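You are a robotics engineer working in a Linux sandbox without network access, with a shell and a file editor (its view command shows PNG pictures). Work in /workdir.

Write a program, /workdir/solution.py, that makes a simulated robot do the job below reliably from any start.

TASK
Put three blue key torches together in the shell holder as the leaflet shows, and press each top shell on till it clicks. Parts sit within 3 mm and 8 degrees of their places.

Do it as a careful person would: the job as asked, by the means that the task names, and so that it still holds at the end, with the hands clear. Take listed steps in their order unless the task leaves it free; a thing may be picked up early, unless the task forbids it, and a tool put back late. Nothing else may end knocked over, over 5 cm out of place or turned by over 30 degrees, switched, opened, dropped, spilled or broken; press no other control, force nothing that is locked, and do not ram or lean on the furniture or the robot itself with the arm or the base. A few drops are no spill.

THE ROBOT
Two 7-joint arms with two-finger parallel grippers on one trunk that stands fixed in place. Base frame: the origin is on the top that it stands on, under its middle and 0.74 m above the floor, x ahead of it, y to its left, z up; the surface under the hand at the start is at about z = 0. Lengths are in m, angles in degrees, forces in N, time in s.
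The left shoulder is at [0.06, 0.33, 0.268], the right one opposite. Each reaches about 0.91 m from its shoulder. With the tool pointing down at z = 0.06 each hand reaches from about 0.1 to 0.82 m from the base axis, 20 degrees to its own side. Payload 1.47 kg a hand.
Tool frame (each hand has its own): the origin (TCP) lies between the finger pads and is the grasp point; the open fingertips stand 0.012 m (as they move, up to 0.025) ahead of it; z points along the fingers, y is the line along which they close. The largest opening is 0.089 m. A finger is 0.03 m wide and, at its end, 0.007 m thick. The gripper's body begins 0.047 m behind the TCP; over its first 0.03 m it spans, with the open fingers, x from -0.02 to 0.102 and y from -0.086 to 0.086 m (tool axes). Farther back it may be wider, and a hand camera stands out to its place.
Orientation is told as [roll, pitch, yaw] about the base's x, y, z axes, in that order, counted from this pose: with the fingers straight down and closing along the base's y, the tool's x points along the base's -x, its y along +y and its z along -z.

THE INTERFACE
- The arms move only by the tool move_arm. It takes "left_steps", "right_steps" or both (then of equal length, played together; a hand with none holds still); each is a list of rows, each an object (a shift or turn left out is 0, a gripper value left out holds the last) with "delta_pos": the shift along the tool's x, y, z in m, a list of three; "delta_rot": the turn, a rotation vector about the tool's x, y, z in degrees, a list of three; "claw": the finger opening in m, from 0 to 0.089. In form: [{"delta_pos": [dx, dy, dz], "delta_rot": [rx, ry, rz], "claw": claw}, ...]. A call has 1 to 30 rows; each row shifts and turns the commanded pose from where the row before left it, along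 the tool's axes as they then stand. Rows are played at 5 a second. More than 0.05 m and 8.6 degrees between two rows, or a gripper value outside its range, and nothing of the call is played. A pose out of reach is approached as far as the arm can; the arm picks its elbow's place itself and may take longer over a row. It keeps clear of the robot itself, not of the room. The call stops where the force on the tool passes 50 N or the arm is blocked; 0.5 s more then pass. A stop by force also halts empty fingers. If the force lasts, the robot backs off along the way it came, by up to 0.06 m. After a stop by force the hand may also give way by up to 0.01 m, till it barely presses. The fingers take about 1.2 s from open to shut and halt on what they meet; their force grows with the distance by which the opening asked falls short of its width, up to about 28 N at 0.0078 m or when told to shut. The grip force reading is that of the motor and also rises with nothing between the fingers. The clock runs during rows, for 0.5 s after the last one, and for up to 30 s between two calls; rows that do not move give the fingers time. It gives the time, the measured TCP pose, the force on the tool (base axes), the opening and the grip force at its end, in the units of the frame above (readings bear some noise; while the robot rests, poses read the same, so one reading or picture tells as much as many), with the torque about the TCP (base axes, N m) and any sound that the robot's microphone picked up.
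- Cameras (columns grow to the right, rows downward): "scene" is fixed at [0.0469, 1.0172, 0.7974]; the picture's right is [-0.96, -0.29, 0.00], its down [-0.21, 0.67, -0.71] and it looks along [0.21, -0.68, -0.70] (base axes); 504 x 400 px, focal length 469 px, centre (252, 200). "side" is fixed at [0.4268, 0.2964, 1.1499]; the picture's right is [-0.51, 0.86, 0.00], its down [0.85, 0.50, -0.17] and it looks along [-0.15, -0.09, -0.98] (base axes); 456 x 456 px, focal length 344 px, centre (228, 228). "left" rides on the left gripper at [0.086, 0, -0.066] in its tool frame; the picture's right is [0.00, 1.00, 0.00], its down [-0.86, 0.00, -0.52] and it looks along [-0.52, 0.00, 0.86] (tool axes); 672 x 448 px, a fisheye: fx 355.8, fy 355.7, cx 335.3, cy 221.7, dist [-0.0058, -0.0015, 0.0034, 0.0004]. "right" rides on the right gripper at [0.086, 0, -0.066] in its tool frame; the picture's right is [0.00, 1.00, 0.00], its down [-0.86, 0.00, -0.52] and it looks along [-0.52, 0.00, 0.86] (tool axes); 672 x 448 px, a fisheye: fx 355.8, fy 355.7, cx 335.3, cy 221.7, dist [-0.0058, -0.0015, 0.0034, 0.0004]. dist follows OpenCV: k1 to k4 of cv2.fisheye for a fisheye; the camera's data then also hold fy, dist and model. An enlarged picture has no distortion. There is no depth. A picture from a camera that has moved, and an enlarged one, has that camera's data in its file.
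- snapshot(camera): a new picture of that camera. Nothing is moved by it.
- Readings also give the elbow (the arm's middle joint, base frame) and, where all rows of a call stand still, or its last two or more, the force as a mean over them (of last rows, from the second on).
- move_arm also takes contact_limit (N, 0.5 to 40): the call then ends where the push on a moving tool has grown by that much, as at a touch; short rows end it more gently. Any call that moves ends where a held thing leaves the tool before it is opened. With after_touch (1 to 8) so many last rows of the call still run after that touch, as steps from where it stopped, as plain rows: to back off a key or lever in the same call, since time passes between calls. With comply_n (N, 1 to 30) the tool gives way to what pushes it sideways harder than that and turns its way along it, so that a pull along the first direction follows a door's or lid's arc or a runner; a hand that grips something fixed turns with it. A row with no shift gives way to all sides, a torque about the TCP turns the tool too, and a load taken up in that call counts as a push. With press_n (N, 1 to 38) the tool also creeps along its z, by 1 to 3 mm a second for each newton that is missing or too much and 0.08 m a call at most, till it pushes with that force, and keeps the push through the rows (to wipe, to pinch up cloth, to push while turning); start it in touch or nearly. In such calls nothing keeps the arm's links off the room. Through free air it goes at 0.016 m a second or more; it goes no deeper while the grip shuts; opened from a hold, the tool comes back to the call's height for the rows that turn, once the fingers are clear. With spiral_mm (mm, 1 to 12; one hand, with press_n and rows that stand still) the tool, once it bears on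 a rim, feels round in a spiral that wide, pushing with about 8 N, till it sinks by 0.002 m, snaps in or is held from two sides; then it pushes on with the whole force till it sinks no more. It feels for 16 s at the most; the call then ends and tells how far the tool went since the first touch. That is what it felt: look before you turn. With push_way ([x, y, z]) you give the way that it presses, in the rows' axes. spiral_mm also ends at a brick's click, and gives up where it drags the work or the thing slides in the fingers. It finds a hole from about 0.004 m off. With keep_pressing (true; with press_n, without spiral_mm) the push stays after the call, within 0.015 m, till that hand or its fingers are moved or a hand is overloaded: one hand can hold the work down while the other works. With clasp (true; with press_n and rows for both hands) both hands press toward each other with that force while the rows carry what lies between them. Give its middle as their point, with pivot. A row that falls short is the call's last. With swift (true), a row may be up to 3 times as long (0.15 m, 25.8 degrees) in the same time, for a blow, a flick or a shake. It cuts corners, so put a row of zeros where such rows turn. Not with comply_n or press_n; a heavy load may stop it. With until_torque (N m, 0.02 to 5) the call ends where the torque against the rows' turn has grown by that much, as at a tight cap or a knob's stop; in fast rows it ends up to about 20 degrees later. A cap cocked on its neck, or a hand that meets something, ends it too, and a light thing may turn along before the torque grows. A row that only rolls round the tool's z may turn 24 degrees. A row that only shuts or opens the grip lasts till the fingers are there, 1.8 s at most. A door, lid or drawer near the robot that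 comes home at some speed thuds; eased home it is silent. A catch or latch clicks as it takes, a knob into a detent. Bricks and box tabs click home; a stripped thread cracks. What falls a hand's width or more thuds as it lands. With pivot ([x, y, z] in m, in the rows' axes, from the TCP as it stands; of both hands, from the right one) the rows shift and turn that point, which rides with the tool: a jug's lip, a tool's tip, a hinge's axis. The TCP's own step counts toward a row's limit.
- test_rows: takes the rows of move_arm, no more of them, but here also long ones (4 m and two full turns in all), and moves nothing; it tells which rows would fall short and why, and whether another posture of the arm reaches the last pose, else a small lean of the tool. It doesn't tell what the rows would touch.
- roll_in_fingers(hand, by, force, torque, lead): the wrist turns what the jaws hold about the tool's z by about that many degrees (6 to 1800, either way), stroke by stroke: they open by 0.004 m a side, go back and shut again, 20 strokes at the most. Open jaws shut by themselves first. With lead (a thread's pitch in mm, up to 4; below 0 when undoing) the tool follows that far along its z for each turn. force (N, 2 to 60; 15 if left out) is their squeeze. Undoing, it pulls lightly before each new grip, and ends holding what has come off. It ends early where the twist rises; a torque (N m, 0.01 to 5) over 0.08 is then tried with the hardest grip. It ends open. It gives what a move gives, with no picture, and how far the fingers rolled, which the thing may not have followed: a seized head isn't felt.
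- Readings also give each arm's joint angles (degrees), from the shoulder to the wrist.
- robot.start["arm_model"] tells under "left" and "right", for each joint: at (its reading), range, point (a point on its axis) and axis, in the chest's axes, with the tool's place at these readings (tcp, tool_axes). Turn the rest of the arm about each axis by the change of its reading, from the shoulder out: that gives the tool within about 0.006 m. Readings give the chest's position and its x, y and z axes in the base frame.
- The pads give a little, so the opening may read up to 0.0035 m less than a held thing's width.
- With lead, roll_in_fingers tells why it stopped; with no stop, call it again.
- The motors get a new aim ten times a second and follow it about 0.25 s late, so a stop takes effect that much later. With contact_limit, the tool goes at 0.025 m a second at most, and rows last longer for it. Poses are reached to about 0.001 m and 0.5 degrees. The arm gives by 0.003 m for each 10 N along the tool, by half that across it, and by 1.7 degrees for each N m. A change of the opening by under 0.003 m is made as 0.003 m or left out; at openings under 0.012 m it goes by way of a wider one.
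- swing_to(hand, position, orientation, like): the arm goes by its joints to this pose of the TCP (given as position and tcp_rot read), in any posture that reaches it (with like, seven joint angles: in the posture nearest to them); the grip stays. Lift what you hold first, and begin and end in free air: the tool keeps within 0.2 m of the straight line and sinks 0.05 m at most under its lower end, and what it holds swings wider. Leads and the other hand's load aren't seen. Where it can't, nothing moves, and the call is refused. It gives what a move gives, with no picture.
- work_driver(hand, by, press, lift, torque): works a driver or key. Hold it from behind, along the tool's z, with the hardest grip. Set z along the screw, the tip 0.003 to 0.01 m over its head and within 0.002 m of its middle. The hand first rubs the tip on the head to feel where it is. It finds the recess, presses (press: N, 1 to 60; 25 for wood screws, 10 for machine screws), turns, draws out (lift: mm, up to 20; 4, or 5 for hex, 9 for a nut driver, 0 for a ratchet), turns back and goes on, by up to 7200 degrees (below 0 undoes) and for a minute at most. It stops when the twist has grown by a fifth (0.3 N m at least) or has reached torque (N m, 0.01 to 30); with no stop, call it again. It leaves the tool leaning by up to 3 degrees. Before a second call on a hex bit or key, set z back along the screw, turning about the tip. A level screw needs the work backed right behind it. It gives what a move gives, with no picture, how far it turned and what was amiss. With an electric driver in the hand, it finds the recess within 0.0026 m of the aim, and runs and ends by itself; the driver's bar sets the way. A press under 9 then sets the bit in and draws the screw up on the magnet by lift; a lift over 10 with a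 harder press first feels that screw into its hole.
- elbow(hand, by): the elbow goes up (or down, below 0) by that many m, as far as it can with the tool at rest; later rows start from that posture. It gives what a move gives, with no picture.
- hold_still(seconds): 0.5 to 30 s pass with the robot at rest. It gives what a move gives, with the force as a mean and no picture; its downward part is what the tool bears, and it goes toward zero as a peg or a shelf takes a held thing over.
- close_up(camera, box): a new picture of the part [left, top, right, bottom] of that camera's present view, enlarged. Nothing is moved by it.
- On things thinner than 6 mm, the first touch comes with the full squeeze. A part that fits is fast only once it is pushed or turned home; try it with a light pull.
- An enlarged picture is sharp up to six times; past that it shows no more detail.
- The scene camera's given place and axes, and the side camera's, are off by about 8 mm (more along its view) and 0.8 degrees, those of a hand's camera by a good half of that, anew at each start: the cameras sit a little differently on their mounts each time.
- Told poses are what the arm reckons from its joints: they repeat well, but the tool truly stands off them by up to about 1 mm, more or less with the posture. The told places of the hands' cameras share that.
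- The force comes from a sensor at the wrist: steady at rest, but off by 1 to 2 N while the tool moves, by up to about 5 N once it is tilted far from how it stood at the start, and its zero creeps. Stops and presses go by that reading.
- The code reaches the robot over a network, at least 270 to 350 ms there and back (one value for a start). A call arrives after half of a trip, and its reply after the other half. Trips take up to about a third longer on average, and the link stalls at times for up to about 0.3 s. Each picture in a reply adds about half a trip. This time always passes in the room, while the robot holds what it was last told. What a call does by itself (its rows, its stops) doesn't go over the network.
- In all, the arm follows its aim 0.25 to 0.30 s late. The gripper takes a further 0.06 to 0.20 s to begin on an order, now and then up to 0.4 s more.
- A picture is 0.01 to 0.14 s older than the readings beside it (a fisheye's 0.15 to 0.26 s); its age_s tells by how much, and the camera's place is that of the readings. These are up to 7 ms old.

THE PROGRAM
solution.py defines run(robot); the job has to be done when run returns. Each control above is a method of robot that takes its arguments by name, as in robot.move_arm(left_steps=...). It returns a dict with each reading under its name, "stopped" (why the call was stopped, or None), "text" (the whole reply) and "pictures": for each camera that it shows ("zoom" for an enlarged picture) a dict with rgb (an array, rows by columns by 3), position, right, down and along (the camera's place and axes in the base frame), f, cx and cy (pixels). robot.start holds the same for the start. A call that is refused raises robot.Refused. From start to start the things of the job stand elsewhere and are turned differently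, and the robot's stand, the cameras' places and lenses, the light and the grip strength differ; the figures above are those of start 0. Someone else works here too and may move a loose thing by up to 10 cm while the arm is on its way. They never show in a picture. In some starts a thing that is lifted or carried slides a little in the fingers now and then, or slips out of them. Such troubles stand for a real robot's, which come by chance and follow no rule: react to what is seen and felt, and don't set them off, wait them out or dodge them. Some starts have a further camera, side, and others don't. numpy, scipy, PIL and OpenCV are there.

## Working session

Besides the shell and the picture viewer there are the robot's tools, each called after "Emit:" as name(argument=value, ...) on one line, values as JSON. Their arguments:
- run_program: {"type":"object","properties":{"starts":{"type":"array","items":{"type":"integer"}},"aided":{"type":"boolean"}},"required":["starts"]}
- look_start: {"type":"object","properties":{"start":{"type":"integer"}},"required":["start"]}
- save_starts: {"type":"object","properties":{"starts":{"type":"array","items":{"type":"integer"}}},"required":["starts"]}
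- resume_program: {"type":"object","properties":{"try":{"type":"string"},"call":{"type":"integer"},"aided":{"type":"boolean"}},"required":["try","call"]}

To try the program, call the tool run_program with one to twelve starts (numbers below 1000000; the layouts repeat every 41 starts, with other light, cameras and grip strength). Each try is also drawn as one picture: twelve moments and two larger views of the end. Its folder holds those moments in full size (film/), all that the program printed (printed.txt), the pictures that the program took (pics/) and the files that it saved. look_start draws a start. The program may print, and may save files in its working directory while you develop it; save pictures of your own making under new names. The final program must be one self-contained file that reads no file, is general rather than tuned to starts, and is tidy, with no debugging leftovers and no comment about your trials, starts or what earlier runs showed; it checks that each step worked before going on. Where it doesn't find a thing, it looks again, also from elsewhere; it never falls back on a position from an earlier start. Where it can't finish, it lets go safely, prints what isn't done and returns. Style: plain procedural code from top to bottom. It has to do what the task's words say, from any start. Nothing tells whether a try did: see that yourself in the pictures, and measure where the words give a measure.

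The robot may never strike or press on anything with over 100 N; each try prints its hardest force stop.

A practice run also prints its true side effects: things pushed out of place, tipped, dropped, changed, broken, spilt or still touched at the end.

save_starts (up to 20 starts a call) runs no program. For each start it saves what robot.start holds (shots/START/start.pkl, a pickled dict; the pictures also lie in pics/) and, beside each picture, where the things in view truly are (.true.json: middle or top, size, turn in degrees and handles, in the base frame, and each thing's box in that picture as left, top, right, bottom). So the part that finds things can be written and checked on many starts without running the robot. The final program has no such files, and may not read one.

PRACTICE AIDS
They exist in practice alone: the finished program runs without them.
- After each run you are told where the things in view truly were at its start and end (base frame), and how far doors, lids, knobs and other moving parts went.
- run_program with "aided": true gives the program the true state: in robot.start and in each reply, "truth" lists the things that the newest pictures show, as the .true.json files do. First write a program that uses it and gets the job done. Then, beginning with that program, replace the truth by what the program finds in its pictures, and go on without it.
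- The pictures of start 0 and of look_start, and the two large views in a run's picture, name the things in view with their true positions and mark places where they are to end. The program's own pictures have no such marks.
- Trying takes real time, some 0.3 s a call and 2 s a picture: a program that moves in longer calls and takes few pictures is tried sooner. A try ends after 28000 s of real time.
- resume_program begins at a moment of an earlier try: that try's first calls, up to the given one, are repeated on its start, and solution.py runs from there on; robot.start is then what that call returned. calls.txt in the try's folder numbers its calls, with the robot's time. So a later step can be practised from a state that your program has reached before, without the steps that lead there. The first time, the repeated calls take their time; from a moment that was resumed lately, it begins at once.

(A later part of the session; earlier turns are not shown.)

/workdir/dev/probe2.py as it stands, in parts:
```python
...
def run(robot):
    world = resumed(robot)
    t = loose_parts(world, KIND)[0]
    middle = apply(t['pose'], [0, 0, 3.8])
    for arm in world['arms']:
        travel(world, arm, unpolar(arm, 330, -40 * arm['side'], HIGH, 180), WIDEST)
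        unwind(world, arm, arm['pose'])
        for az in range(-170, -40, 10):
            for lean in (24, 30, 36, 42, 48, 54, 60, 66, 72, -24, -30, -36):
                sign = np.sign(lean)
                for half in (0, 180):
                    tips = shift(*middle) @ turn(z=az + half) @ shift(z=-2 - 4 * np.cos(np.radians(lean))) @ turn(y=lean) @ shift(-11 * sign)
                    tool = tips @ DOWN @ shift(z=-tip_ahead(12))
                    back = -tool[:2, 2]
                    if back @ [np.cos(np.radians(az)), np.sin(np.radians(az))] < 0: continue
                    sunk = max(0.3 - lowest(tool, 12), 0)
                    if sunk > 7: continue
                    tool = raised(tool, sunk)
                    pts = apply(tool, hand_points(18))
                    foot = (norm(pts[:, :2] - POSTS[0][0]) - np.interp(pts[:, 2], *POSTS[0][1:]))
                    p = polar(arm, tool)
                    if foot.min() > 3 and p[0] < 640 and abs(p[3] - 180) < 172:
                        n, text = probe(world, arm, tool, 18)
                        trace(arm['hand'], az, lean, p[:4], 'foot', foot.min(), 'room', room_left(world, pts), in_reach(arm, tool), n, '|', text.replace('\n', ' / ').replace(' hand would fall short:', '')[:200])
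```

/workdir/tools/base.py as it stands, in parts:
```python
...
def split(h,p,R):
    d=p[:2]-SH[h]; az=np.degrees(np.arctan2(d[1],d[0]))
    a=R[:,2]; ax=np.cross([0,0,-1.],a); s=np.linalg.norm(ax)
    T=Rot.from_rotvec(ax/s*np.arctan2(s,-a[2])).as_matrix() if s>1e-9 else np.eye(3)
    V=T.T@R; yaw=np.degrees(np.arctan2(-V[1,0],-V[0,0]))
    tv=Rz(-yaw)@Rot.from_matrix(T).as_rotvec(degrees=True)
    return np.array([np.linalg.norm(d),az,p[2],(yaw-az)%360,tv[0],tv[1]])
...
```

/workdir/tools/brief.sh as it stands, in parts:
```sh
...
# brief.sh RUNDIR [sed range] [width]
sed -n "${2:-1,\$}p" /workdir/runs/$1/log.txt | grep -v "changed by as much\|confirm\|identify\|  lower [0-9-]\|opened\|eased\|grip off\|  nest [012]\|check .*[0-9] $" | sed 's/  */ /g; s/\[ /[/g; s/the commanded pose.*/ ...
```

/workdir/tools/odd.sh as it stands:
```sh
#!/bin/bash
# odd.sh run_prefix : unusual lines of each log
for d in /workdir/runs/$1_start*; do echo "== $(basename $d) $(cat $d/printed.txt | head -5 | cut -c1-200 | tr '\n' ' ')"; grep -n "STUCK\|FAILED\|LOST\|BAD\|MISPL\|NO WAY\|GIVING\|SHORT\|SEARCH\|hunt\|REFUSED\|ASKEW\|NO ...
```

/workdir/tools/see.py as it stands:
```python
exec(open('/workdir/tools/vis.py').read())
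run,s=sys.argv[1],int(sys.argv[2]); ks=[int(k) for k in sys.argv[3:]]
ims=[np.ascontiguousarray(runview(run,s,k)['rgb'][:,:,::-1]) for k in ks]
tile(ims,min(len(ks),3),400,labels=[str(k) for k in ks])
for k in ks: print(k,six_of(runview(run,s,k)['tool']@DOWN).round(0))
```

Emit:
run_program(starts=[132,135,20,21,22,23,24,25])

```text
start 132: the program ran to its end; ended at 1609 s after 731 calls; force stops 0; side effects: none; picture: runs/089_start132/film.png
truly, at the start (base frame, m): bottom shell middle [0.004, 0.502, 0.01], turned -165.0 degrees; cell module middle [0.314, 0.596, 0.009], turned 79.0 degrees; lamp reflector middle [0.068, 0.035, 0.012], turned -37.0 degrees; large button middle [0.438, 0.47, 0.004], turned 18.0 degrees; swivel ring middle [0.227, 0.009, 0.013], turned 4.0 degrees; bottom shell middle [0.245, 0.476, 0.01], turned 3.0 degrees; cell module middle [0.438, 0.359, 0.009], turned 16.0 degrees; lamp reflector middle [0.171, 0.089, 0.011], turned -55.0 degrees; swivel ring middle [0.231, -0.047, 0.013], turned 4.0 degrees; bottom shell middle [0.377, 0.483, 0.01], turned 90.0 degrees; cell module middle [0.431, 0.252, 0.009], turned 152.0 degrees; lamp reflector middle [0.195, 0.167, 0.012], turned -137.0 degrees; large button middle [0.097, 0.469, 0.004], turned -10.0 degrees; swivel ring middle [0.235, -0.102, 0.013], turned 4.0 degrees; top shell middle [0.395, 0.0, 0.008], turned -16.0 degrees; top shell middle [0.451, -0.145, 0.008], turned 161.0 degrees
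truly, at the end (base frame, m): bottom shell middle [0.335, 0.303, 0.018], turned 0.0 degrees; cell module middle [0.326, 0.138, 0.024], turned 0.0 degrees; lamp reflector middle [0.365, 0.299, 0.024], turned 0.0 degrees; large button middle [0.341, 0.157, 0.024], turned -39.0 degrees; swivel ring middle [0.274, 0.302, 0.024], turned 0.0 degrees; bottom shell middle [0.334, 0.223, 0.018], turned 1.0 degrees; cell module middle [0.327, 0.217, 0.024], turned 2.0 degrees; lamp reflector middle [0.364, 0.141, 0.024], turned 0.0 degrees; large button middle [0.342, 0.316, 0.024], turned -39.0 degrees; swivel ring middle [0.273, 0.14, 0.024], turned 3.0 degrees; bottom shell middle [0.334, 0.144, 0.018], turned 1.0 degrees; cell module middle [0.327, 0.298, 0.024], turned 0.0 degrees; lamp reflector middle [0.365, 0.221, 0.024], turned 1.0 degrees; large button middle [0.342, 0.236, 0.024], turned -38.0 degrees; swivel ring middle [0.274, 0.22, 0.024], turned 1.0 degrees; top shell middle [0.334, 0.223, 0.032], turned 1.0 degrees

start 135: the program ran to its end; ended at 1572 s after 721 calls; force stops 0; side effects: none; picture: runs/089_start135/film.png
truly, at the start (base frame, m): bottom shell middle [0.292, 0.316, 0.01], turned -19.0 degrees; cell module middle [0.383, 0.472, 0.009], turned 39.0 degrees; lamp reflector middle [0.093, 0.001, 0.011], turned 86.0 degrees; large button middle [0.453, 0.059, 0.004], turned 74.0 degrees; swivel ring middle [0.276, -0.064, 0.013], turned -1.0 degrees; bottom shell middle [0.288, 0.452, 0.01], turned -66.0 degrees; cell module middle [0.209, 0.559, 0.009], turned -120.0 degrees; lamp reflector middle [0.173, 0.181, 0.012], turned -108.0 degrees; large button middle [0.203, 0.39, 0.004], turned -164.0 degrees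; swivel ring middle [0.275, -0.12, 0.013], turned -1.0 degrees; bottom shell middle [0.412, 0.531, 0.01], turned -3.0 degrees; cell module middle [0.438, 0.233, 0.009], turned -135.0 degrees; lamp reflector middle [0.148, -0.038, 0.012], turned 24.0 degrees; swivel ring middle [0.274, -0.176, 0.013], turned -1.0 degrees; top shell middle [0.155, -0.194, 0.008], turned -109.0 degrees; top shell middle [0.458, -0.199, 0.008], turned 175.0 degrees
truly, at the end (base frame, m): bottom shell middle [0.333, 0.124, 0.018], turned 0.0 degrees; cell module middle [0.327, 0.037, 0.024], turned 1.0 degrees; lamp reflector middle [0.364, 0.121, 0.024], turned 0.0 degrees; large button middle [0.341, 0.137, 0.024], turned -38.0 degrees; swivel ring middle [0.273, 0.04, 0.024], turned 0.0 degrees; bottom shell middle [0.335, 0.042, 0.018], turned 1.0 degrees; cell module middle [0.326, 0.118, 0.024], turned 0.0 degrees; lamp reflector middle [0.365, 0.039, 0.024], turned 2.0 degrees; large button middle [0.342, 0.055, 0.024], turned -39.0 degrees; swivel ring middle [0.273, 0.122, 0.024], turned 2.0 degrees; bottom shell middle [0.334, 0.203, 0.018], turned 1.0 degrees; cell module middle [0.327, 0.197, 0.024], turned 1.0 degrees; lamp reflector middle [0.365, 0.2, 0.024], turned 1.0 degrees; large button middle [0.342, 0.216, 0.024], turned -39.0 degrees; swivel ring middle [0.274, 0.201, 0.024], turned 1.0 degrees; top shell middle [0.333, 0.124, 0.032], turned 0.0 degrees

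start 20: the program ran to its end; ended at 1270 s after 583 calls; force stops 0; side effects: none; picture: runs/089_start20/film.png
truly, at the start (base frame, m): bottom shell middle [0.193, 0.277, 0.01], turned -159.0 degrees; cell module middle [0.38, 0.027, 0.009], turned 147.0 degrees; lamp reflector middle [0.465, -0.132, 0.012], turned -7.0 degrees; large button middle [0.329, 0.587, 0.004], turned -157.0 degrees; swivel ring middle [0.347, -0.038, 0.013], turned 1.0 degrees; bottom shell middle [0.421, 0.504, 0.01], turned 178.0 degrees; cell module middle [0.514, 0.433, 0.009], turned -140.0 degrees; lamp reflector middle [0.162, 0.174, 0.012], turned 78.0 degrees; large button middle [0.276, 0.312, 0.004], turned 74.0 degrees; swivel ring middle [0.347, -0.094, 0.013], turned 1.0 degrees; bottom shell middle [0.244, 0.405, 0.01], turned 163.0 degrees; cell module middle [0.339, 0.417, 0.009], turned -91.0 degrees; lamp reflector middle [0.48, -0.187, 0.012], turned 88.0 degrees; large button middle [0.117, 0.473, 0.004], turned 16.0 degrees; swivel ring middle [0.348, -0.15, 0.013], turned 1.0 degrees; top shell middle [0.564, -0.191, 0.008], turned 66.0 degrees
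truly, at the end (base frame, m): bottom shell middle [0.385, 0.252, 0.018], turned 1.0 degrees; cell module middle [0.377, 0.166, 0.024], turned 1.0 degrees; lamp reflector middle [0.416, 0.249, 0.024], turned 1.0 degrees; swivel ring middle [0.323, 0.089, 0.024], turned 2.0 degrees; bottom shell middle [0.385, 0.092, 0.018], turned 1.0 degrees; cell module middle [0.377, 0.246, 0.024], turned 1.0 degrees; lamp reflector middle [0.415, 0.09, 0.024], turned 1.0 degrees; large button middle [0.393, 0.265, 0.024], turned -37.0 degrees; swivel ring middle [0.324, 0.17, 0.024], turned 0.0 degrees; bottom shell middle [0.385, 0.172, 0.018], turned 1.0 degrees; cell module middle [0.377, 0.087, 0.024], turned 1.0 degrees; lamp reflector middle [0.416, 0.169, 0.024], turned 0.0 degrees; large button middle [0.393, 0.185, 0.024], turned -39.0 degrees; swivel ring middle [0.324, 0.249, 0.024], turned 1.0 degrees; top shell middle [0.385, 0.092, 0.032], turned 1.0 degrees; top shell middle [0.385, 0.172, 0.032], turned 1.0 degrees

start 21: the program ran to its end; ended at 1190 s after 551 calls; force stops 0; side effects: none; picture: runs/089_start21/film.png
truly, at the start (base frame, m): bottom shell middle [0.434, 0.349, 0.01], turned 2.0 degrees; cell module middle [0.482, 0.51, 0.009], turned -106.0 degrees; lamp reflector middle [0.142, 0.007, 0.012], turned 105.0 degrees; large button middle [0.23, 0.04, 0.004], turned 6.0 degrees; swivel ring middle [0.281, -0.021, 0.013], turned -2.0 degrees; bottom shell middle [0.364, 0.482, 0.01], turned -127.0 degrees; cell module middle [0.244, 0.157, 0.009], turned -114.0 degrees; lamp reflector middle [0.331, -0.27, 0.012], turned 106.0 degrees; large button middle [0.286, 0.326, 0.004], turned 126.0 degrees; swivel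 ring middle [0.279, -0.077, 0.013], turned -2.0 degrees; bottom shell middle [0.224, 0.617, 0.01], turned -56.0 degrees; cell module middle [0.322, 0.372, 0.009], turned 49.0 degrees; lamp reflector middle [0.186, -0.16, 0.011], turned -29.0 degrees; large button middle [0.241, 0.21, 0.004], turned 93.0 degrees; swivel ring middle [0.277, -0.133, 0.013], turned -2.0 degrees; top shell middle [0.429, -0.012, 0.008], turned 107.0 degrees
truly, at the end (base frame, m): bottom shell middle [0.384, 0.174, 0.018], turned 0.0 degrees; lamp reflector middle [0.415, 0.09, 0.024], turned 2.0 degrees; large button middle [0.392, 0.265, 0.024], turned -37.0 degrees; swivel ring middle [0.324, 0.09, 0.024], turned 1.0 degrees; bottom shell middle [0.385, 0.093, 0.018], turned 1.0 degrees; cell module middle [0.377, 0.247, 0.024], turned 1.0 degrees; lamp reflector middle [0.414, 0.17, 0.024], turned 1.0 degrees; large button middle [0.392, 0.187, 0.024], turned -39.0 degrees; swivel ring middle [0.323, 0.171, 0.024], turned 2.0 degrees; bottom shell middle [0.384, 0.253, 0.018], turned 1.0 degrees; cell module middle [0.377, 0.168, 0.024], turned 0.0 degrees; lamp reflector middle [0.415, 0.25, 0.024], turned 2.0 degrees; large button middle [0.393, 0.105, 0.024], turned -39.0 degrees; swivel ring middle [0.324, 0.251, 0.024], turned 1.0 degrees; top shell middle [0.384, 0.174, 0.032], turned 0.0 degrees; top shell middle [0.384, 0.253, 0.032], turned 1.0 degrees

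start 22: the program ran to its end; ended at 1398 s after 648 calls; force stops 0; side effects: none; picture: runs/089_start22/film.png
truly, at the start (base frame, m): bottom shell middle [0.196, 0.016, 0.01], turned -135.0 degrees; cell module middle [0.406, 0.197, 0.009], turned -99.0 degrees; lamp reflector middle [0.035, -0.216, 0.012], turned -20.0 degrees; large button middle [0.186, 0.345, 0.004], turned 176.0 degrees; swivel ring middle [0.263, -0.267, 0.013], turned 1.0 degrees; bottom shell middle [0.203, 0.247, 0.01], turned 126.0 degrees; cell module middle [0.43, 0.256, 0.009], turned -147.0 degrees; lamp reflector middle [0.481, -0.123, 0.012], turned -15.0 degrees; large button middle [0.564, 0.223, 0.004], turned 89.0 degrees; swivel ring middle [0.264, -0.323, 0.013], turned 1.0 degrees; bottom shell middle [0.34, 0.364, 0.01], turned -157.0 degrees; cell module middle [0.074, 0.223, 0.009], turned 178.0 degrees; lamp reflector middle [0.459, -0.056, 0.011], turned 2.0 degrees; large button middle [0.457, 0.102, 0.004], turned -8.0 degrees; swivel ring middle [0.265, -0.379, 0.013], turned 1.0 degrees; top shell middle [0.457, -0.214, 0.008], turned -2.0 degrees
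truly, at the end (base frame, m): bottom shell middle [0.385, -0.108, 0.018], turned 1.0 degrees; cell module middle [0.377, -0.114, 0.024], turned 1.0 degrees; lamp reflector middle [0.415, -0.03, 0.024], turned 0.0 degrees; large button middle [0.393, 0.065, 0.024], turned -38.0 degrees; swivel ring middle [0.324, 0.05, 0.024], turned 3.0 degrees; bottom shell middle [0.385, 0.052, 0.018], turned 1.0 degrees; cell module middle [0.376, -0.033, 0.024], turned 0.0 degrees; lamp reflector middle [0.416, 0.05, 0.024], turned 0.0 degrees; swivel ring middle [0.323, -0.029, 0.024], turned 0.0 degrees; bottom shell middle [0.384, -0.027, 0.018], turned 0.0 degrees; cell module middle [0.378, 0.047, 0.024], turned 1.0 degrees; lamp reflector middle [0.415, -0.11, 0.024], turned 0.0 degrees; large button middle [0.392, -0.015, 0.024], turned -39.0 degrees; swivel ring middle [0.324, -0.11, 0.024], turned 1.0 degrees; top shell middle [0.385, -0.108, 0.032], turned 1.0 degrees; top shell middle [0.384, -0.027, 0.032], turned 0.0 degrees

start 23: the program ran to its end; ended at 1246 s after 560 calls; force stops 0; side effects: none; picture: runs/089_start23/film.png
truly, at the start (base frame, m): bottom shell middle [0.205, 0.256, 0.01], turned -134.0 degrees; cell module middle [0.198, 0.165, 0.009], turned -82.0 degrees; lamp reflector middle [0.386, -0.244, 0.012], turned -66.0 degrees; large button middle [0.261, 0.389, 0.004], turned -95.0 degrees; swivel ring middle [0.268, -0.129, 0.013], turned 0.0 degrees; bottom shell middle [0.591, 0.42, 0.01], turned -90.0 degrees; cell module middle [0.461, 0.319, 0.009], turned 46.0 degrees; lamp reflector middle [0.1, -0.144, 0.011], turned -25.0 degrees; large button middle [0.318, 0.372, 0.004], turned 72.0 degrees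; swivel ring middle [0.268, -0.185, 0.013], turned 0.0 degrees; bottom shell middle [0.275, 0.461, 0.01], turned 152.0 degrees; cell module middle [0.406, 0.423, 0.009], turned -111.0 degrees; lamp reflector middle [0.257, 0.081, 0.012], turned 36.0 degrees; large button middle [0.326, 0.236, 0.004], turned 88.0 degrees; swivel ring middle [0.268, -0.241, 0.013], turned 0.0 degrees; top shell middle [0.454, -0.13, 0.008], turned 3.0 degrees
truly, at the end (base frame, m): bottom shell middle [0.384, 0.153, 0.018], turned 0.0 degrees; cell module middle [0.376, 0.148, 0.024], turned 0.0 degrees; lamp reflector middle [0.415, 0.15, 0.024], turned 1.0 degrees; large button middle [0.392, 0.166, 0.024], turned -40.0 degrees; swivel ring middle [0.324, -0.01, 0.024], turned 2.0 degrees; bottom shell middle [0.385, 0.073, 0.018], turned 1.0 degrees; cell module middle [0.377, 0.068, 0.024], turned 1.0 degrees; lamp reflector middle [0.415, 0.07, 0.024], turned 1.0 degrees; swivel ring middle [0.324, 0.071, 0.024], turned 2.0 degrees; bottom shell middle [0.385, -0.007, 0.018], turned 1.0 degrees; cell module middle [0.377, -0.013, 0.024], turned 0.0 degrees; lamp reflector middle [0.416, -0.01, 0.024], turned 1.0 degrees; large button middle [0.392, 0.086, 0.024], turned -38.0 degrees; swivel ring middle [0.324, 0.152, 0.024], turned 1.0 degrees; top shell middle [0.384, 0.153, 0.032], turned 0.0 degrees; top shell middle [0.385, 0.073, 0.032], turned 1.0 degrees

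start 24: the program ran to its end; ended at 1616 s after 728 calls; force stops 0; side effects: none; picture: runs/089_start24/film.png
truly, at the start (base frame, m): bottom shell middle [0.472, 0.341, 0.01], turned -55.0 degrees; cell module middle [0.153, 0.458, 0.009], turned -33.0 degrees; lamp reflector middle [0.216, 0.088, 0.011], turned -130.0 degrees; large button middle [0.085, 0.03, 0.004], turned -89.0 degrees; swivel ring middle [0.227, -0.125, 0.013], turned -1.0 degrees; bottom shell middle [0.172, 0.375, 0.01], turned -162.0 degrees; cell module middle [0.086, 0.087, 0.009], turned -37.0 degrees; lamp reflector middle [0.49, -0.184, 0.012], turned -14.0 degrees; large button middle [0.307, 0.349, 0.004], turned 174.0 degrees; swivel ring middle [0.226, -0.181, 0.013], turned -1.0 degrees; bottom shell middle [0.455, 0.474, 0.01], turned 74.0 degrees; cell module middle [0.386, 0.276, 0.009], turned -45.0 degrees; lamp reflector middle [0.166, -0.093, 0.012], turned -158.0 degrees; large button middle [0.303, 0.254, 0.004], turned -118.0 degrees; swivel ring middle [0.225, -0.237, 0.013], turned -1.0 degrees; top shell middle [0.38, -0.125, 0.008], turned 17.0 degrees
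truly, at the end (base frame, m): bottom shell middle [0.335, 0.072, 0.018], turned 1.0 degrees; cell module middle [0.328, 0.066, 0.024], turned 1.0 degrees; lamp reflector middle [0.366, -0.01, 0.024], turned 1.0 degrees; large button middle [0.342, 0.166, 0.024], turned -36.0 degrees; swivel ring middle [0.274, 0.069, 0.024], turned 1.0 degrees; bottom shell middle [0.334, 0.153, 0.018], turned 1.0 degrees; cell module middle [0.327, 0.147, 0.024], turned 1.0 degrees; lamp reflector middle [0.366, 0.069, 0.024], turned 1.0 degrees; large button middle [0.343, 0.085, 0.024], turned -39.0 degrees; swivel ring middle [0.273, 0.151, 0.024], turned 1.0 degrees; bottom shell middle [0.335, -0.008, 0.018], turned 1.0 degrees; cell module middle [0.328, -0.014, 0.024], turned 1.0 degrees; lamp reflector middle [0.365, 0.15, 0.024], turned 0.0 degrees; large button middle [0.343, 0.005, 0.024], turned -38.0 degrees; swivel ring middle [0.274, -0.01, 0.024], turned 1.0 degrees; top shell middle [0.334, 0.153, 0.032], turned 1.0 degrees

start 25: the program ran to its end; ended at 1208 s after 551 calls; force stops 0; side effects: none; picture: runs/089_start25/film.png
truly, at the start (base frame, m): bottom shell middle [0.448, 0.265, 0.01], turned -10.0 degrees; cell module middle [0.274, 0.267, 0.009], turned 127.0 degrees; lamp reflector middle [0.154, -0.08, 0.012], turned -160.0 degrees; large button middle [0.302, 0.335, 0.004], turned -105.0 degrees; swivel ring middle [0.268, -0.129, 0.013], turned 0.0 degrees; bottom shell middle [0.396, 0.334, 0.01], turned 1.0 degrees; cell module middle [0.224, 0.19, 0.009], turned -111.0 degrees; lamp reflector middle [0.335, -0.363, 0.011], turned 151.0 degrees; large button middle [0.172, 0.23, 0.004], turned -22.0 degrees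; swivel ring middle [0.268, -0.185, 0.013], turned 0.0 degrees; bottom shell middle [0.505, 0.436, 0.01], turned 74.0 degrees; cell module middle [0.354, 0.45, 0.009], turned 82.0 degrees; lamp reflector middle [0.178, -0.176, 0.012], turned -38.0 degrees; large button middle [0.295, 0.416, 0.004], turned -57.0 degrees; swivel ring middle [0.268, -0.241, 0.013], turned 0.0 degrees; top shell middle [0.412, -0.157, 0.008], turned 127.0 degrees
truly, at the end (base frame, m): bottom shell middle [0.384, 0.153, 0.018], turned 0.0 degrees; cell module middle [0.377, 0.067, 0.024], turned 1.0 degrees; lamp reflector middle [0.415, 0.071, 0.024], turned 1.0 degrees; large button middle [0.392, 0.086, 0.024], turned -37.0 degrees; swivel ring middle [0.324, 0.07, 0.024], turned 2.0 degrees; bottom shell middle [0.385, -0.008, 0.018], turned 1.0 degrees; cell module middle [0.377, 0.148, 0.024], turned 0.0 degrees; lamp reflector middle [0.415, 0.15, 0.024], turned 1.0 degrees; large button middle [0.392, 0.166, 0.024], turned -38.0 degrees; swivel ring middle [0.324, 0.152, 0.024], turned 2.0 degrees; bottom shell middle [0.385, 0.073, 0.018], turned 1.0 degrees; cell module middle [0.377, -0.013, 0.024], turned 1.0 degrees; lamp reflector middle [0.416, -0.01, 0.024], turned 1.0 degrees; swivel ring middle [0.323, -0.01, 0.024], turned 0.0 degrees; top shell middle [0.384, 0.153, 0.032], turned 0.0 degrees; top shell middle [0.385, 0.073, 0.032], turned 1.0 degrees
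```

```bash
cd /workdir; tools/odd.sh 089 10; for d in runs/089_*; do echo $d $(grep -c "pressed.*\(snap\|click\)" $d/log.txt) $(grep "  top " $d/log.txt | sed 's/.*top \[//; s/\].*//' | awk '{printf "%s ", $3}'); done
cat > tools/ends.py <<'E'
import cv2,glob,sys,numpy as np
out=[]
for d in sorted(glob.glob(f'/workdir/runs/{sys.argv[1]}_start*')):
    fs=sorted(glob.glob(d+'/pics/*zoom*.png'),key=lambda f:int(f.split('/')[-1].split('_')[0]))[-3:]
    ims=[cv2.resize(cv2.imread(f),(210,210),interpolation=cv2.INTER_AREA) for f in fs]
    row=np.hstack(ims); cv2.putText(row,d.split('_')[-1],(4,16),0,0.6,(0,255,255),2); out.append(row)
if len(out)%2: out.append(0*out[0])
cv2.imwrite('/workdir/v/m.png',np.vstack([np.hstack(out[i:i+2]) for i in range(0,len(out),2)]))
E
python tools/ends.py 089
```

```text
== 089_start132 
141: GRIP FAILED
183: GRIP FAILED
195: GRIP FAILED
204: GRIP FAILED
217: GRIP FAILED
226: GRIP FAILED
235: GRIP FAILED
407: check button [-1.71 -0.04 -2.17 1.41 0.1 -0.68] 0.66 BAD
477: check cell module [1.12 1.73 -2.07 1.97 -0.93 -0.33] 0.75 BAD
== 089_start135 
309:NO WAY button
421: LOST top shell [334.5 198.49 27.04 -0.24 -0.04 0.91] 35.9 time: 1216.8 ng left the tool; the commanded pose is now the measured one
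428:hunt top shell [325.07 199.39 18. ] 45 [(0.58), (0.31), (0.21), (0.2), (0.13)] [335.58 205.61 11.12 12.52 1.74 1.7 ]
493: LOST top shell [152.41 -191.94 34.21 0.21 0.09 -109.47] 35.9 time: 1430.7 ng left the tool; the commanded pose is now the measured one
== 089_start20 
== 089_start21 
233: check button [-2.03 0.04 -1.98 1.24 0.27 -1.22] 0.66 BAD
283: check button [-2.33 -0.01 -2.28 1.26 0.49 -0.91] 0.69 BAD
== 089_start22 
172: SPIRAL [-1.34 -1.62 -1.16] [-1.31 0.99 5.12] ["left joints allow a turn about the tool's z of: [260.0, -130.0]", 'the left tool went since the fi
389: FELL SHORT right [533.82 45.91 72.73 314.16 -0.09 -0.08] [20.0, 2.3, -26.4, 143.7, 2.0, 34.4, -22.0] ((428.1927183307964), (166.17082277217378)) 
390: LOST top shell [438.23 -375.5 33.6 0. -0.29 -166.12] 35.9 time: 1162.6 ng left the tool; the commanded pose is now the measured one
== 089_start23 
176: STUCK
== 089_start24 
158: SPIRAL [0.81 -0.61 -0.92] [-1.55 -0.74 5.25] ["right joints allow a turn about the tool's z of: [340.0, -90.0]", 'the right tool went since the f
187: SPIRAL [2.06 -1.35 -0.51] [-1.85 -0.18 6.25] ["right joints allow a turn about the tool's z of: [330.0, -90.0]", 'the right tool went since the f
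466: LOST top shell [589.48 -224.08 8.34 0.17 0.67 -12.93] 30.1 time: 1424.5 ng left the tool; the commanded pose is now the measured one
494: FELL SHORT right [455.73 45.14 72.55 314.72 -0.02 0.09] [25.1, -9.4, -6.9, 156.5, -1.9, 33.0, 44.0] ((217.99438368635097), (156.04047388979222)) 
495: LOST top shell [362.32 -216.06 33.27 0.21 0.1 156.24] 36.0 time: 1515.3 ng left the tool; the commanded pose is now the measured one
== 089_start25 
151: SPIRAL [2.82 2.66 -0.61] [1.38 -1.96 5.91] ["right joints allow a turn about the tool's z of: [330.0, -80.0]", 'the right tool went since the fir
334: check cell module [-1.51 -1.64 -3. -4.74 0.75 1.3 ] 0.57 BAD
runs/089_start132 3 0.04 1.15 1.12
runs/089_start135 3 0.7 1.21 2.8
runs/089_start20 3 0.53 1.61 1.04
runs/089_start21 3 1.64 0.77 1.65
runs/089_start22 3 0.8 1. 1.48
runs/089_start23 3 0.3 1.13 -0.03
runs/089_start24 3 0.94 0.97 0.19
runs/089_start25 3 1.27 0.86 0.28
```

View /workdir/v/m.png

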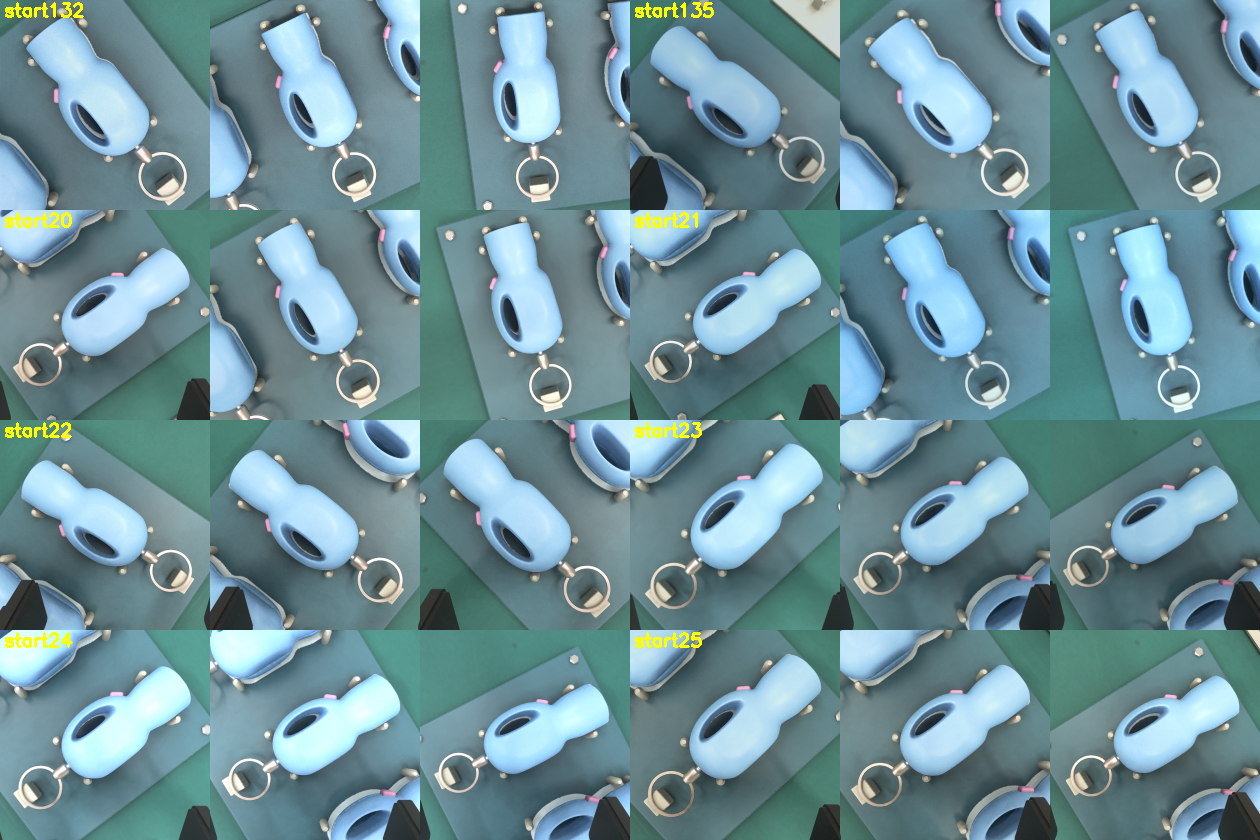

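```bash
cd /workdir; sed -n '133,250p' runs/089_start132/log.txt | grep -v "^  check\|nest \|opened" | sed 's/  */ /g; s/\[ /[/g; s/stopped in row/STOP/; s/the commanded pose.*//' | cut -c1-190
```

```text
=== saved at call 197 cpu 75.94
cell module to 2 right price 1.0 
[58] look cell module right [431.19 252.32 -0.71 -0.47 -0.22 151.69] moved [-1.65 -0.29 -0.08 -0.58 -0.28 -0.41] [0.88, 0.88, 0.88, 0.56]
 lower 5 [-0.12 0.04 4.81] [0.14 -0.01 0.09] [-0.2 -0.1 0.2] 25.6
 lower 0 [-0.52 -0.16 0.11] [-0.36 0.29 0.09] [0. 0.1 0.4] 25.6
 gripped 0.11 5.6 [-0.03 0.17 0.18] [-0.42 -0.16 0.41]
 GRIP FAILED
=== saved at call 210 cpu 76.65
 asked left [383.78 -11.92 34.99 343.6 0.24 -0.29] 13.9 25.9 2.0 every row is in reach
cell module to 2 left price 2.0 
 unwind left None [-41.5, -0.2, 53.3, 146.2, -0.5, 33.7, 163.9] [383.78 -11.92 74.22 343.6 0.24 -0.29]
[59] look cell module left [430.03 252.2 -0.71 -0.56 -0.49 152.51] moved [0.96 0.65 0.01 -0.21 0.02 0.82] [0.07, 0.07, 0.07, 0.06]
[60] [61] identify pale [450.43 163.32] [('cell', (0.83)), ('cell', (0.48)), ('cell', (0.19)), ('cell', (0.35)), ('cell', (0.32)), ('cell', (0.26)), ('cell', (0.36)), ('cell', (0.25)), ('cel
 found cell module [446.6 163.81 -2.24 0.35 0.1 130.39] 130.39 0.83
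=== saved at call 223 cpu 79.9
cell module to 1 left price 1.5 relay
 unwind left None [84.1, -46.4, -88.2, 142.9, -59.2, 57.8, -115.4] [373.96 3.98 73.97 22.13 0.33 -0.05]
[62] look cell module left [437.2 360.23 -1.31 0.13 -0.09 15.93] moved [1.21 -0.48 -0.35 -0.18 -0.31 -0.18] [0.77, 0.77, 0.77, 0.3]
 lower 5 [-0.26 -0.16 4.96] [0.19 -0.08 -0.37] [0.1 -0.3 -0.1] 30.8
 lower -9 [0.04 -0.06 -2.44] [0.19 -0.08 -0.27] [-0.1 -0.1 0.5] 30.8
 gripped 0.81 14.0 [0.18 -0.07 -0.19] [-0.76 -0.26 0.46]
 lower 5 [0.3 0.08 5.04] [-0. -0. -0.07] [0. 0.1 -0.4] 14.0
 lower -6 [0.8 0.58 -0.66] [-0. -0. -0.07] [0.2 -0.1 0.9] 14.0
 laid cell module [332.35 401.2 -1.13 -0.45 -0.26 35.53]
=== saved at call 242 cpu 86.54
cell module to 1 left price 0.0 
[63] look cell module left [332.07 402.01 -1.29 0.14 -0.32 45.4 ] moved [2.41 -0.45 -1.29 0.01 -0.34 0.16] [0.84, 0.84, 0.84, 0.5]
 lower 5 [-0.03 -0.08 5.06] [-0.09 0.24 0.1 ] [0.1 0. -0.1] 26.0
 lower 0 [0.37 0.22 -0.34] [-0.09 0.14 0.1 ] [0. -0.1 -0.2] 26.0
 gripped -0.34 14.0 [0.16 -0.13 -0.1 ] [0.27 0.22 -0.34]
[64] held [-0.31 -0.2 0.29 -0.39 0.84 0.14] 0.84 gap 14.0
 grip off 0 0.57 1.03
 lower 7.5 [0.46 -0.07 7.07] [0.06 -0.07 -0.23] [-0.1 -0.1 -0.4] 14.0
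 lower -3 [-0.14 0.03 -0.33] [0.06 -0.07 -0.23] [0.2 -0.1 0.4] 14.0
 left cell module -0.33 spare 0 nudge (0, 0)
=== saved at call 262 cpu 90.23
cell module to 2 left price 4.3 relay
[67] look cell module left [447.69 163.63 -1.5 -0.23 0.06 130.25] moved [-0.84 -0.72 0.74 -0.23 0.41 -0.14] [0.87, 0.87, 0.87, 0.43]
 lower 5 [0.01 -0.08 5. ] [-0.05 0.02 0.05] [0. -0.3 -0.1] 46.8
 lower -9 [0.31 -0.08 -3.8 ] [-0.15 0.12 0.05] [-0.1 -0.1 0.7] 46.8
 gripped 0.53 24.0 [-0.01 -0.14 -0.26] [0.11 0.02 0.5 ]
 GRIP FAILED
=== saved at call 272 cpu 94.82
cell module to 2 left price 4.6 relay
[68] look cell module left [451.24 159.84 -2.1 -0.32 0.29 140.7 ] moved [-5.18 -0.26 -0.62 0.12 0.12 10.44] [0.56, 0.83, 0.83, 0.42]
=== saved at call 274 cpu 99.71
 asked right [618.85 52.1 25.62 308.6 -0.29 -0.28] 32 44.1 6.11 every row is in reach
cell module to 2 right price 6.11 relay
[69] look cell module right [451.33 159.62 -0.32 -0.17 0.14 140.44] moved [-0.22 0.11 1.79 -0.07 -0.15 -0.26] [0.83, 0.83, 0.83, 0.23]
 lower 5 [-0.42 0.4 5.19] [-0.05 -0.29 -0.26] [0. 0.1 0.1] 43.6
 lower -9 [-0.22 0.2 -3.31] [-0.05 -0.29 -0.26] [-0.2 -0.1 0.7] 43.6
 gripped 0.64 23.6 [0.05 0.3 0.13] [-0.32 -0.1 0.79]
 GRIP FAILED
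=== saved at call 289 cpu 105.14
 asked right [617.32 51.88 27.42 318.56 -0.16 -0.12] 32 44.42 5.48 every row is in reach
cell module to 2 right price 5.48 relay
[70] look cell module right [451.89 155.62 -0.71 -0.13 -0.01 141.92] moved [-2.98 2.73 -0.4 -0.1 -0.07 1.48] [0.84, 0.84, 0.84, 0.42]
 lower 5 [0.52 0.05 4.78] [-0.04 0.05 -0.17] [0.2 0.2 -0.1] 44.8
 lower -9 [0.42 0.65 -3.02] [-0.04 0.05 -0.17] [0.3 0. 0.4] 44.4
 gripped 1.09 23.6 [-0.01 0.15 -0.01] [-0.08 -0.55 0.78]
 GRIP FAILED
=== saved at call 300 cpu 110.28
 asked left [420.51 -24.7 27.04 16.62 -0.01 -0.06] 32 44.0 8.55 every row is in reach
cell module to 2 left price 8.55 relay
[71] look cell module left [454.56 151.4 -1.83 -0.44 0.24 148.57] moved [-4.7 1.68 -1.13 0.1 0.27 6.64] [0.54, 0.83, 0.83, 0.44]
=== saved at call 308 cpu 115.51
 asked left [423.62 -25.12 25.87 23.69 -0.25 -0.36] 32 44.0 7.14 every row is in reach
cell module to 2 left price 7.14 relay
[72] look cell module left [454.77 151.75 -1.89 -0.4 0.29 148.63] moved [0. -0.41 -0.06 0.04 -0.03 0.07] [0.81, 0.81, 0.81, 0.44]
 lower 5 [0.09 -0.38 4.88] [0.12 -0.09 -0.06] [-0.2 -0.4 -0.3] 44.0
 lower -9 [0.29 0.42 -2.82] [0.12 -0.09 -0.06] [-0.3 -0.2 0.7] 44.0
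 gripped 1.13 24.0 [-0.15 -0.34 -0.11] [-0.31 -0.68 1.38]
 GRIP FAILED
=== saved at call 319 cpu 120.82
 asked left [424.52 -25.27 25.82 33.91 -0.31 -0.31] 32 44.1 8.85 every row is in reach
cell module to 2 left price 8.85 relay
[73] look cell module left [454.82 148.52 -2.37 -0.35 0.28 151.35] moved [-1.72 2.73 -0.49 -0.01 -0.04 2.72] [0.81, 0.81, 0.81, 0.45]
 lower 5 [0.53 0.14 4.45] [0.01 0.17 -0.25] [-0.1 -0.4 0.1] 44.0
 lower -9 [1.33 -0.16 -2.25] [0.01 0.07 -0.24] [-0.2 -0.4 0.2] 44.0
 gripped 1.7 24.0 [-0.24 -0.41 -0.19] [-1.67 0.34 1.65]
 GRIP FAILED
=== saved at call 330 cpu 126.71
 asked right [612.24 51.15 25.34 310.21 -0.26 -0.32] 32 44.0 7.72 every row is in reach
cell module to 2 right price 7.72 relay
[74] look cell module right [456.49 145.03 -0.34 -0.33 0.02 153.02] moved [-3.16 2.27 2. -0.18 -0.06 1.67] [0.53, 0.83, 0.83, 0.27]
 lower 5 [0.27 0.25 4.85] [-0.08 -0.04 0.12] [0.1 -0.2 -0.2] 43.6
 lower -9 [-0.03 -0.15 -3.15] [-0.08 0.06 0.12] [0.3 -0.1 0. ] 43.6
 gripped 0.8 23.6 [0.16 0.17 -0.2 ] [0.07 -0.15 0.65]
 GRIP FAILED
=== saved at call 346 cpu 132.5
 asked right [616.21 50.62 27.84 302.41 -0.04 0. ] 13.9 34.71 9.81 every row is in reach
cell module to 2 right price 9.81 relay
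[75] look cell module right [456.82 141.75 -0.9 -0.32 0.11 155.13] moved [-1.78 2.77 -0.56 0.06 0. 2.11] [0.82, 0.82, 0.82, 0.24]
 lower 5 [0.25 -0.15 4.62] [-0.21 -0.02 0.13] [0.2 0. -0.1] 34.8
 lower -9 [0.75 0.15 -2.38] [-0.11 -0.02 0.03] [-0.1 -0.1 0.5] 34.8
 gripped 1.27 17.2 [0.14 -0.02 0.02] [-0.15 0.25 1.12]
 lower 5 [-0.33 0.19 5.3 ] [-0.2 -0.04 -0.17] [0.2 -0.1 -0.3] 17.2
 lower -6 [-0.43 -0.31 -0.2 ] [-0.2 -0.04 -0.17] [0.2 -0.1 -0.2] 17.2
 laid cell module [369.7 -181.24 -1.33 -0.58 -0.09 -19.57]
=== saved at call 363 cpu 138.18
cell module to 2 right price 0.0 
 unwind first right [123.5, 48.4, -96.4, 148.2, 60.9, 58.5, -18.9] [346.97 25.18 75. 154.72 -0.3 0.3 ]
```

```bash
cd /workdir; sed -n '288,335p' runs/089_start135/log.txt | grep -v "^  check\|nest \|opened" | sed 's/  */ /g; s/\[ /[/g; s/stopped in row/STOP/; s/the commanded pose.*//; s/hand would fall short/FS/; s/the arm would meet the robot.s body/BODY/g' | cut -c1-190
```

```text
=== saved at call 408 cpu 129.38
 asked left [212.93 -102.75 29.57 185.27 0.53 -29.91] 11.9 18.65 13.02 left FS: row 20, 21 (row 20: BODY; short by 0.009 m and 0.0 degrees; another posture of the arm reaches the la
 asked left [214.22 -108.68 29.57 181.21 0.49 -29.82] 11.9 25.1 13.1 left FS: row 20, 21, 22 (row 20: BODY; short by 0.007 m and 0.0 degrees; no clear posture reaches the last pos
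 asked left [213.94 -114.61 29.58 177.15 0.43 -29.75] 11.9 25.27 15.1 left FS: row 18, 19, 20, 21, 22 (row 18: BODY; short by 0.007 m and 0.0 degrees; no clear posture reaches the 
 asked left [210.07 -96.8 29.56 189.32 0.56 -30. ] 11.9 17.98 15.29 left FS: row 19, 20, 21 (row 19: BODY; short by 0.004 m and 0.0 degrees; no clear posture reaches the last pos
 asked left [238.49 -114.91 29.52 177.43 0.44 -35.75] 11.9 25.27 15.49 left FS: row 25, 26, 27 (row 25: BODY; short by 0.008 m and 0.0 degrees; no clear posture reaches the last pos
 asked right [374.28 81.52 26.47 210.84 -0.64 58.19] 11.9 19.1 17.38 right FS: row 25, 26 (row 25: joint 1, 2 at its end (1 is at the shoulder); short by 0.009 m and 0.0 degrees; no clear po
 asked left [238.78 -108.57 29.51 181.07 0.5 -35.82] 11.9 25.1 17.66 left FS: row 25 (row 25: BODY; short by 0.009 m and 0.0 degrees; another posture of the arm reaches the last p
 asked left [229.59 -89.43 29.49 191.91 0.58 -36.09] 11.9 18.65 18.11 left FS: row 18, 19, 20 (row 18: BODY; short by 0.003 m and 0.0 degrees; no clear posture reaches the last pos
 asked left [212.09 -120.54 29.58 173.1 0.36 -29.68] 11.9 19.3 18.51 left FS: row 18, 19, 20, 21, 22, 23 (row 18: BODY; short by 0.004 m and 0.0 degrees; no clear posture reaches 
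 asked left [205.67 -90.82 29.57 193.33 0.57 -30.09] 11.9 18.65 18.62 left FS: row 17, 18, 19, 20 (row 17: BODY; short by 0.008 m and 0.0 degrees; no clear posture reaches the last
 asked left [236.52 -121.27 29.52 173.81 0.37 -35.68] 11.9 19.29 19.15 left FS: row 25, 26, 27, 28 (row 25: BODY; short by 0.006 m and 0.0 degrees; no clear posture reaches the last
 asked right [398.69 76.96 26.45 225.41 -0.61 58.28] 11.9 19.36 20.02 right FS: row 24, 25, 26 (row 24: BODY; short by 0.005 m and 0.0 degrees; no clear posture reaches the last po
 asked left [215.23 -114.35 29.57 176.89 0.43 -30.18] 13.1 21.36 22.02 left FS: row 19, 20, 21, 22, 23 (row 19: BODY; short by 0.006 m and 0.0 degrees; no clear posture reaches the 
 asked left [239.67 -114.68 29.49 177.2 0.44 -36.18] 13.1 27.36 22.85 left FS: row 25, 26, 27 (row 25: BODY; short by 0.009 m and 0.0 degrees; no clear posture reaches the last pos
 asked left [237.59 -121.07 29.47 173.61 0.37 -36.11] 13.1 21.16 22.95 left FS: row 25, 26, 27, 28 (row 25: BODY; short by 0.007 m and 0.0 degrees; no clear posture reaches the last
 asked left [213.27 -120.33 29.55 172.89 0.36 -30.11] 13.1 21.15 25.19 left FS: row 18, 19, 20, 21, 22, 23 (row 18: BODY; short by 0.005 m and 0.0 degrees; no clear posture reaches 
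 asked right [429.78 73.64 26.42 238.75 -0.57 58.37] 11.9 19.33 26.57 right FS: row 25, 26, 27 (row 25: BODY; short by 0.018 m and 0.0 degrees; no clear posture reaches the last po
 asked right [431.07 73.69 26.59 238.71 -0.57 57.73] 13.1 21.16 31.48 right FS: row 25, 26, 27 (row 25: BODY; short by 0.019 m and 0.0 degrees; no clear posture reaches the last po
 asked right [400.22 76.97 26.61 225.4 -0.61 57.64] 13.1 21.42 32.95 right FS: row 24, 25, 26 (row 24: BODY; short by 0.006 m and 0.0 degrees; no clear posture reaches the last po
NO WAY button
[89] [90] [91] [92] identify pink [29.36 245.29] [('butt', (0.7)), ('butt', (0.42)), ('butt', (0.28)), ('butt', (0.3)), ('butt', (0.18)), ('butt', (0.17)), ('butt', (0.17)), ('butt', (0.16))
 found button [27.57 247.2 -0.2 0.24 0.48 92.73] 92.73 0.7
 asked left [213.38 -102.64 29.65 185.25 0.45 -29.92] 11.9 18.67 12.3 every row is in reach
button to 2 left price 12.3 relay
[93] look button left [27.93 245.96 0.23 0.14 -0.13 92.32] moved [-1.25 -0.3 0.43 -0.46 -0.31 -0.41] [0.85, 0.85, 0.85, 0.37]
 lower 5 [-0.44 -2.11 6.14] [0.19 -0.29 0.08] [-0.7 0.8 -0.1] 18.5
 lower -9 [-0.74 -1.31 -0.46] [0.04 -0.19 -0. ] [-0.7 0.9 0.3] 18.5
 gripped -0.19 12.0 [-0.76 0.99 0.16] [0.06 0.39 -0.26]
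 >> None ["left hand out of reach, approached as far as the arm can: row 1 (row 1: BODY; short by 0.003 m and 0.0 degrees)"]
 >> None ["left hand out of reach, approached as far as the arm can: row 1 (row 1: BODY; short by 0.023 m and 0.0 degrees)"]
 unwind left fell short [91.8, -24.5, 15.5, 177.7, 11.7, 56.8, -2.6] [348.25 -68.1 78.59 158.07 0. -30.14]
 lower 5 [-0.16 -0.49 5.66] [0.19 -0.06 0.15] [-0.6 0.9 0.1] 12.0
 lower -6 [-0.26 -0.49 0.76] [0.19 -0.06 0.15] [-0.6 0.7 0.2] 12.0
 laid button [189.9 158.65 1.03 -0. -0.4 99.76]
=== saved at call 459 cpu 133.9
button to 2 right price 1.0 
 >> None ['right hand out of reach, approached as far as the arm can: row 3 (row 3: joint 1 at its end (1 is at the shoulder); short by 0.026 m and 3.0 degrees)']
 unwind right fell short [175.2, -68.9, -90.7, 118.8, -71.8, 79.0, 30.5] [492.84 74.71 74.12 195.27 -0. -0. ]
[94] look button right [189.89 158.09 0.78 0.51 -0.62 89.19] moved [-1.3 0.16 0.78 -0.07 -0.72 -0.78] [0.83, 0.83, 0.83, 0.52]
 lower 5 [-0. -0.25 4.89] [0.27 -0.12 0.19] [-0.7 0.8 0.9] 23.9
 lower -9 [-0.1 -0.35 -2.31] [0.27 -0.12 0.19] [-0.7 0.7 0.9] 23.9
 gripped -0.63 11.5 [-0.6 0.54 0.69] [0.7 0.05 -0.11]
[95] held [-0.05 -0.65 -0.04 -0.57 0.17 0.89] 0.74 gap 11.5
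 grip off 2.16 0.14 0.72
```

```bash
cd /workdir; grep -n "def cell_module" -A16 src/15_models.py; grep -h "gripped" runs/*/log.txt | awk '{g=$3; if(g>20&&g<34) print int(g)}' | sort -n | uniq -c | tr '\n' ' '; grep -h -A5 "look cell" runs/*/log.txt | grep gripped | awk '{print int($3)}' | sort -n | uniq -c | tr '\n' ' '; python tools/see.py 089 132 67 69 70 72 73 74
```

```text
67:def cell_module():
68-    return mesh([box(-18.4, 10.1, -8.8, 3.46, 0, 17.85), box(-18.9, 19.1, 3.46, 5.09, 0, 17.85),
69-                 box(11.6, 17.6, 5.09, 7.9, 6, 11.85), wire(rectangle(-15, 6.65, -5, 1.45), 17.85),
70-                 moved(shift(14.6, 0, 9) @ turn(x=-90), lathe([(7.9, 1.8), (9.15, 1.8)], 10))])
71-
72-
73-def reflector():
74-    profile = [(-11, 8.75), (-10.19, 9.56), (-8.41, 9.56), (-8.41, 5.66), (-5.88, 5.66), (-3, 8.21), (0.5, 10.35),
75-               (4, 11.98), (7.28, 12.86), (7.28, 13.88), (10.75, 13.88), (10.75, 12.53), (-4.9, 3.0)]
76-    return mesh([moved(ALONG_X, lathe(profile))])
77-
78-
79-def button():
80-    rings = [wire(rounded(-2.77, 2.77, -2.02, 2.02, radius), y)[0]
81-             for y, radius in ((-0.09, 1.76), (4.24, 1.76), (5.12, 1.52), (5.76, 0.88), (6.0, 0.15))]
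82-    return mesh([box(-2.45, 2.45, -5.9, -2.19, 0, 7.55), box(-6.56, 6.56, -2.19, -0.09, 0, 7.55),
83-                 moved(shift(z=3.78) @ turn(x=-90), loft(rings, caps=True))])
     17 21      12 22      10 23       8 24       7 25      30 26     263 27     230 28       7 29       4 30       3 31      24 32       1 33       1 5      45 13     225 14       1 16      12 17      19 18       3 23       3 24       1 26       3 29       2 30       5 37      24 38       2 39       1 40 67 [437. 158.  72.   1.   0.  10.]
69 [441. 157.  73.  -0.  -0.   1.]
70 [442. 155.  73.   0.   0.  11.]
72 [446. 150.  73.  -1.  -0.  -1.]
73 [445. 148.  72.  -0.  -0.   9.]
74 [446. 146.  74.  -0.  -0.   1.]
```

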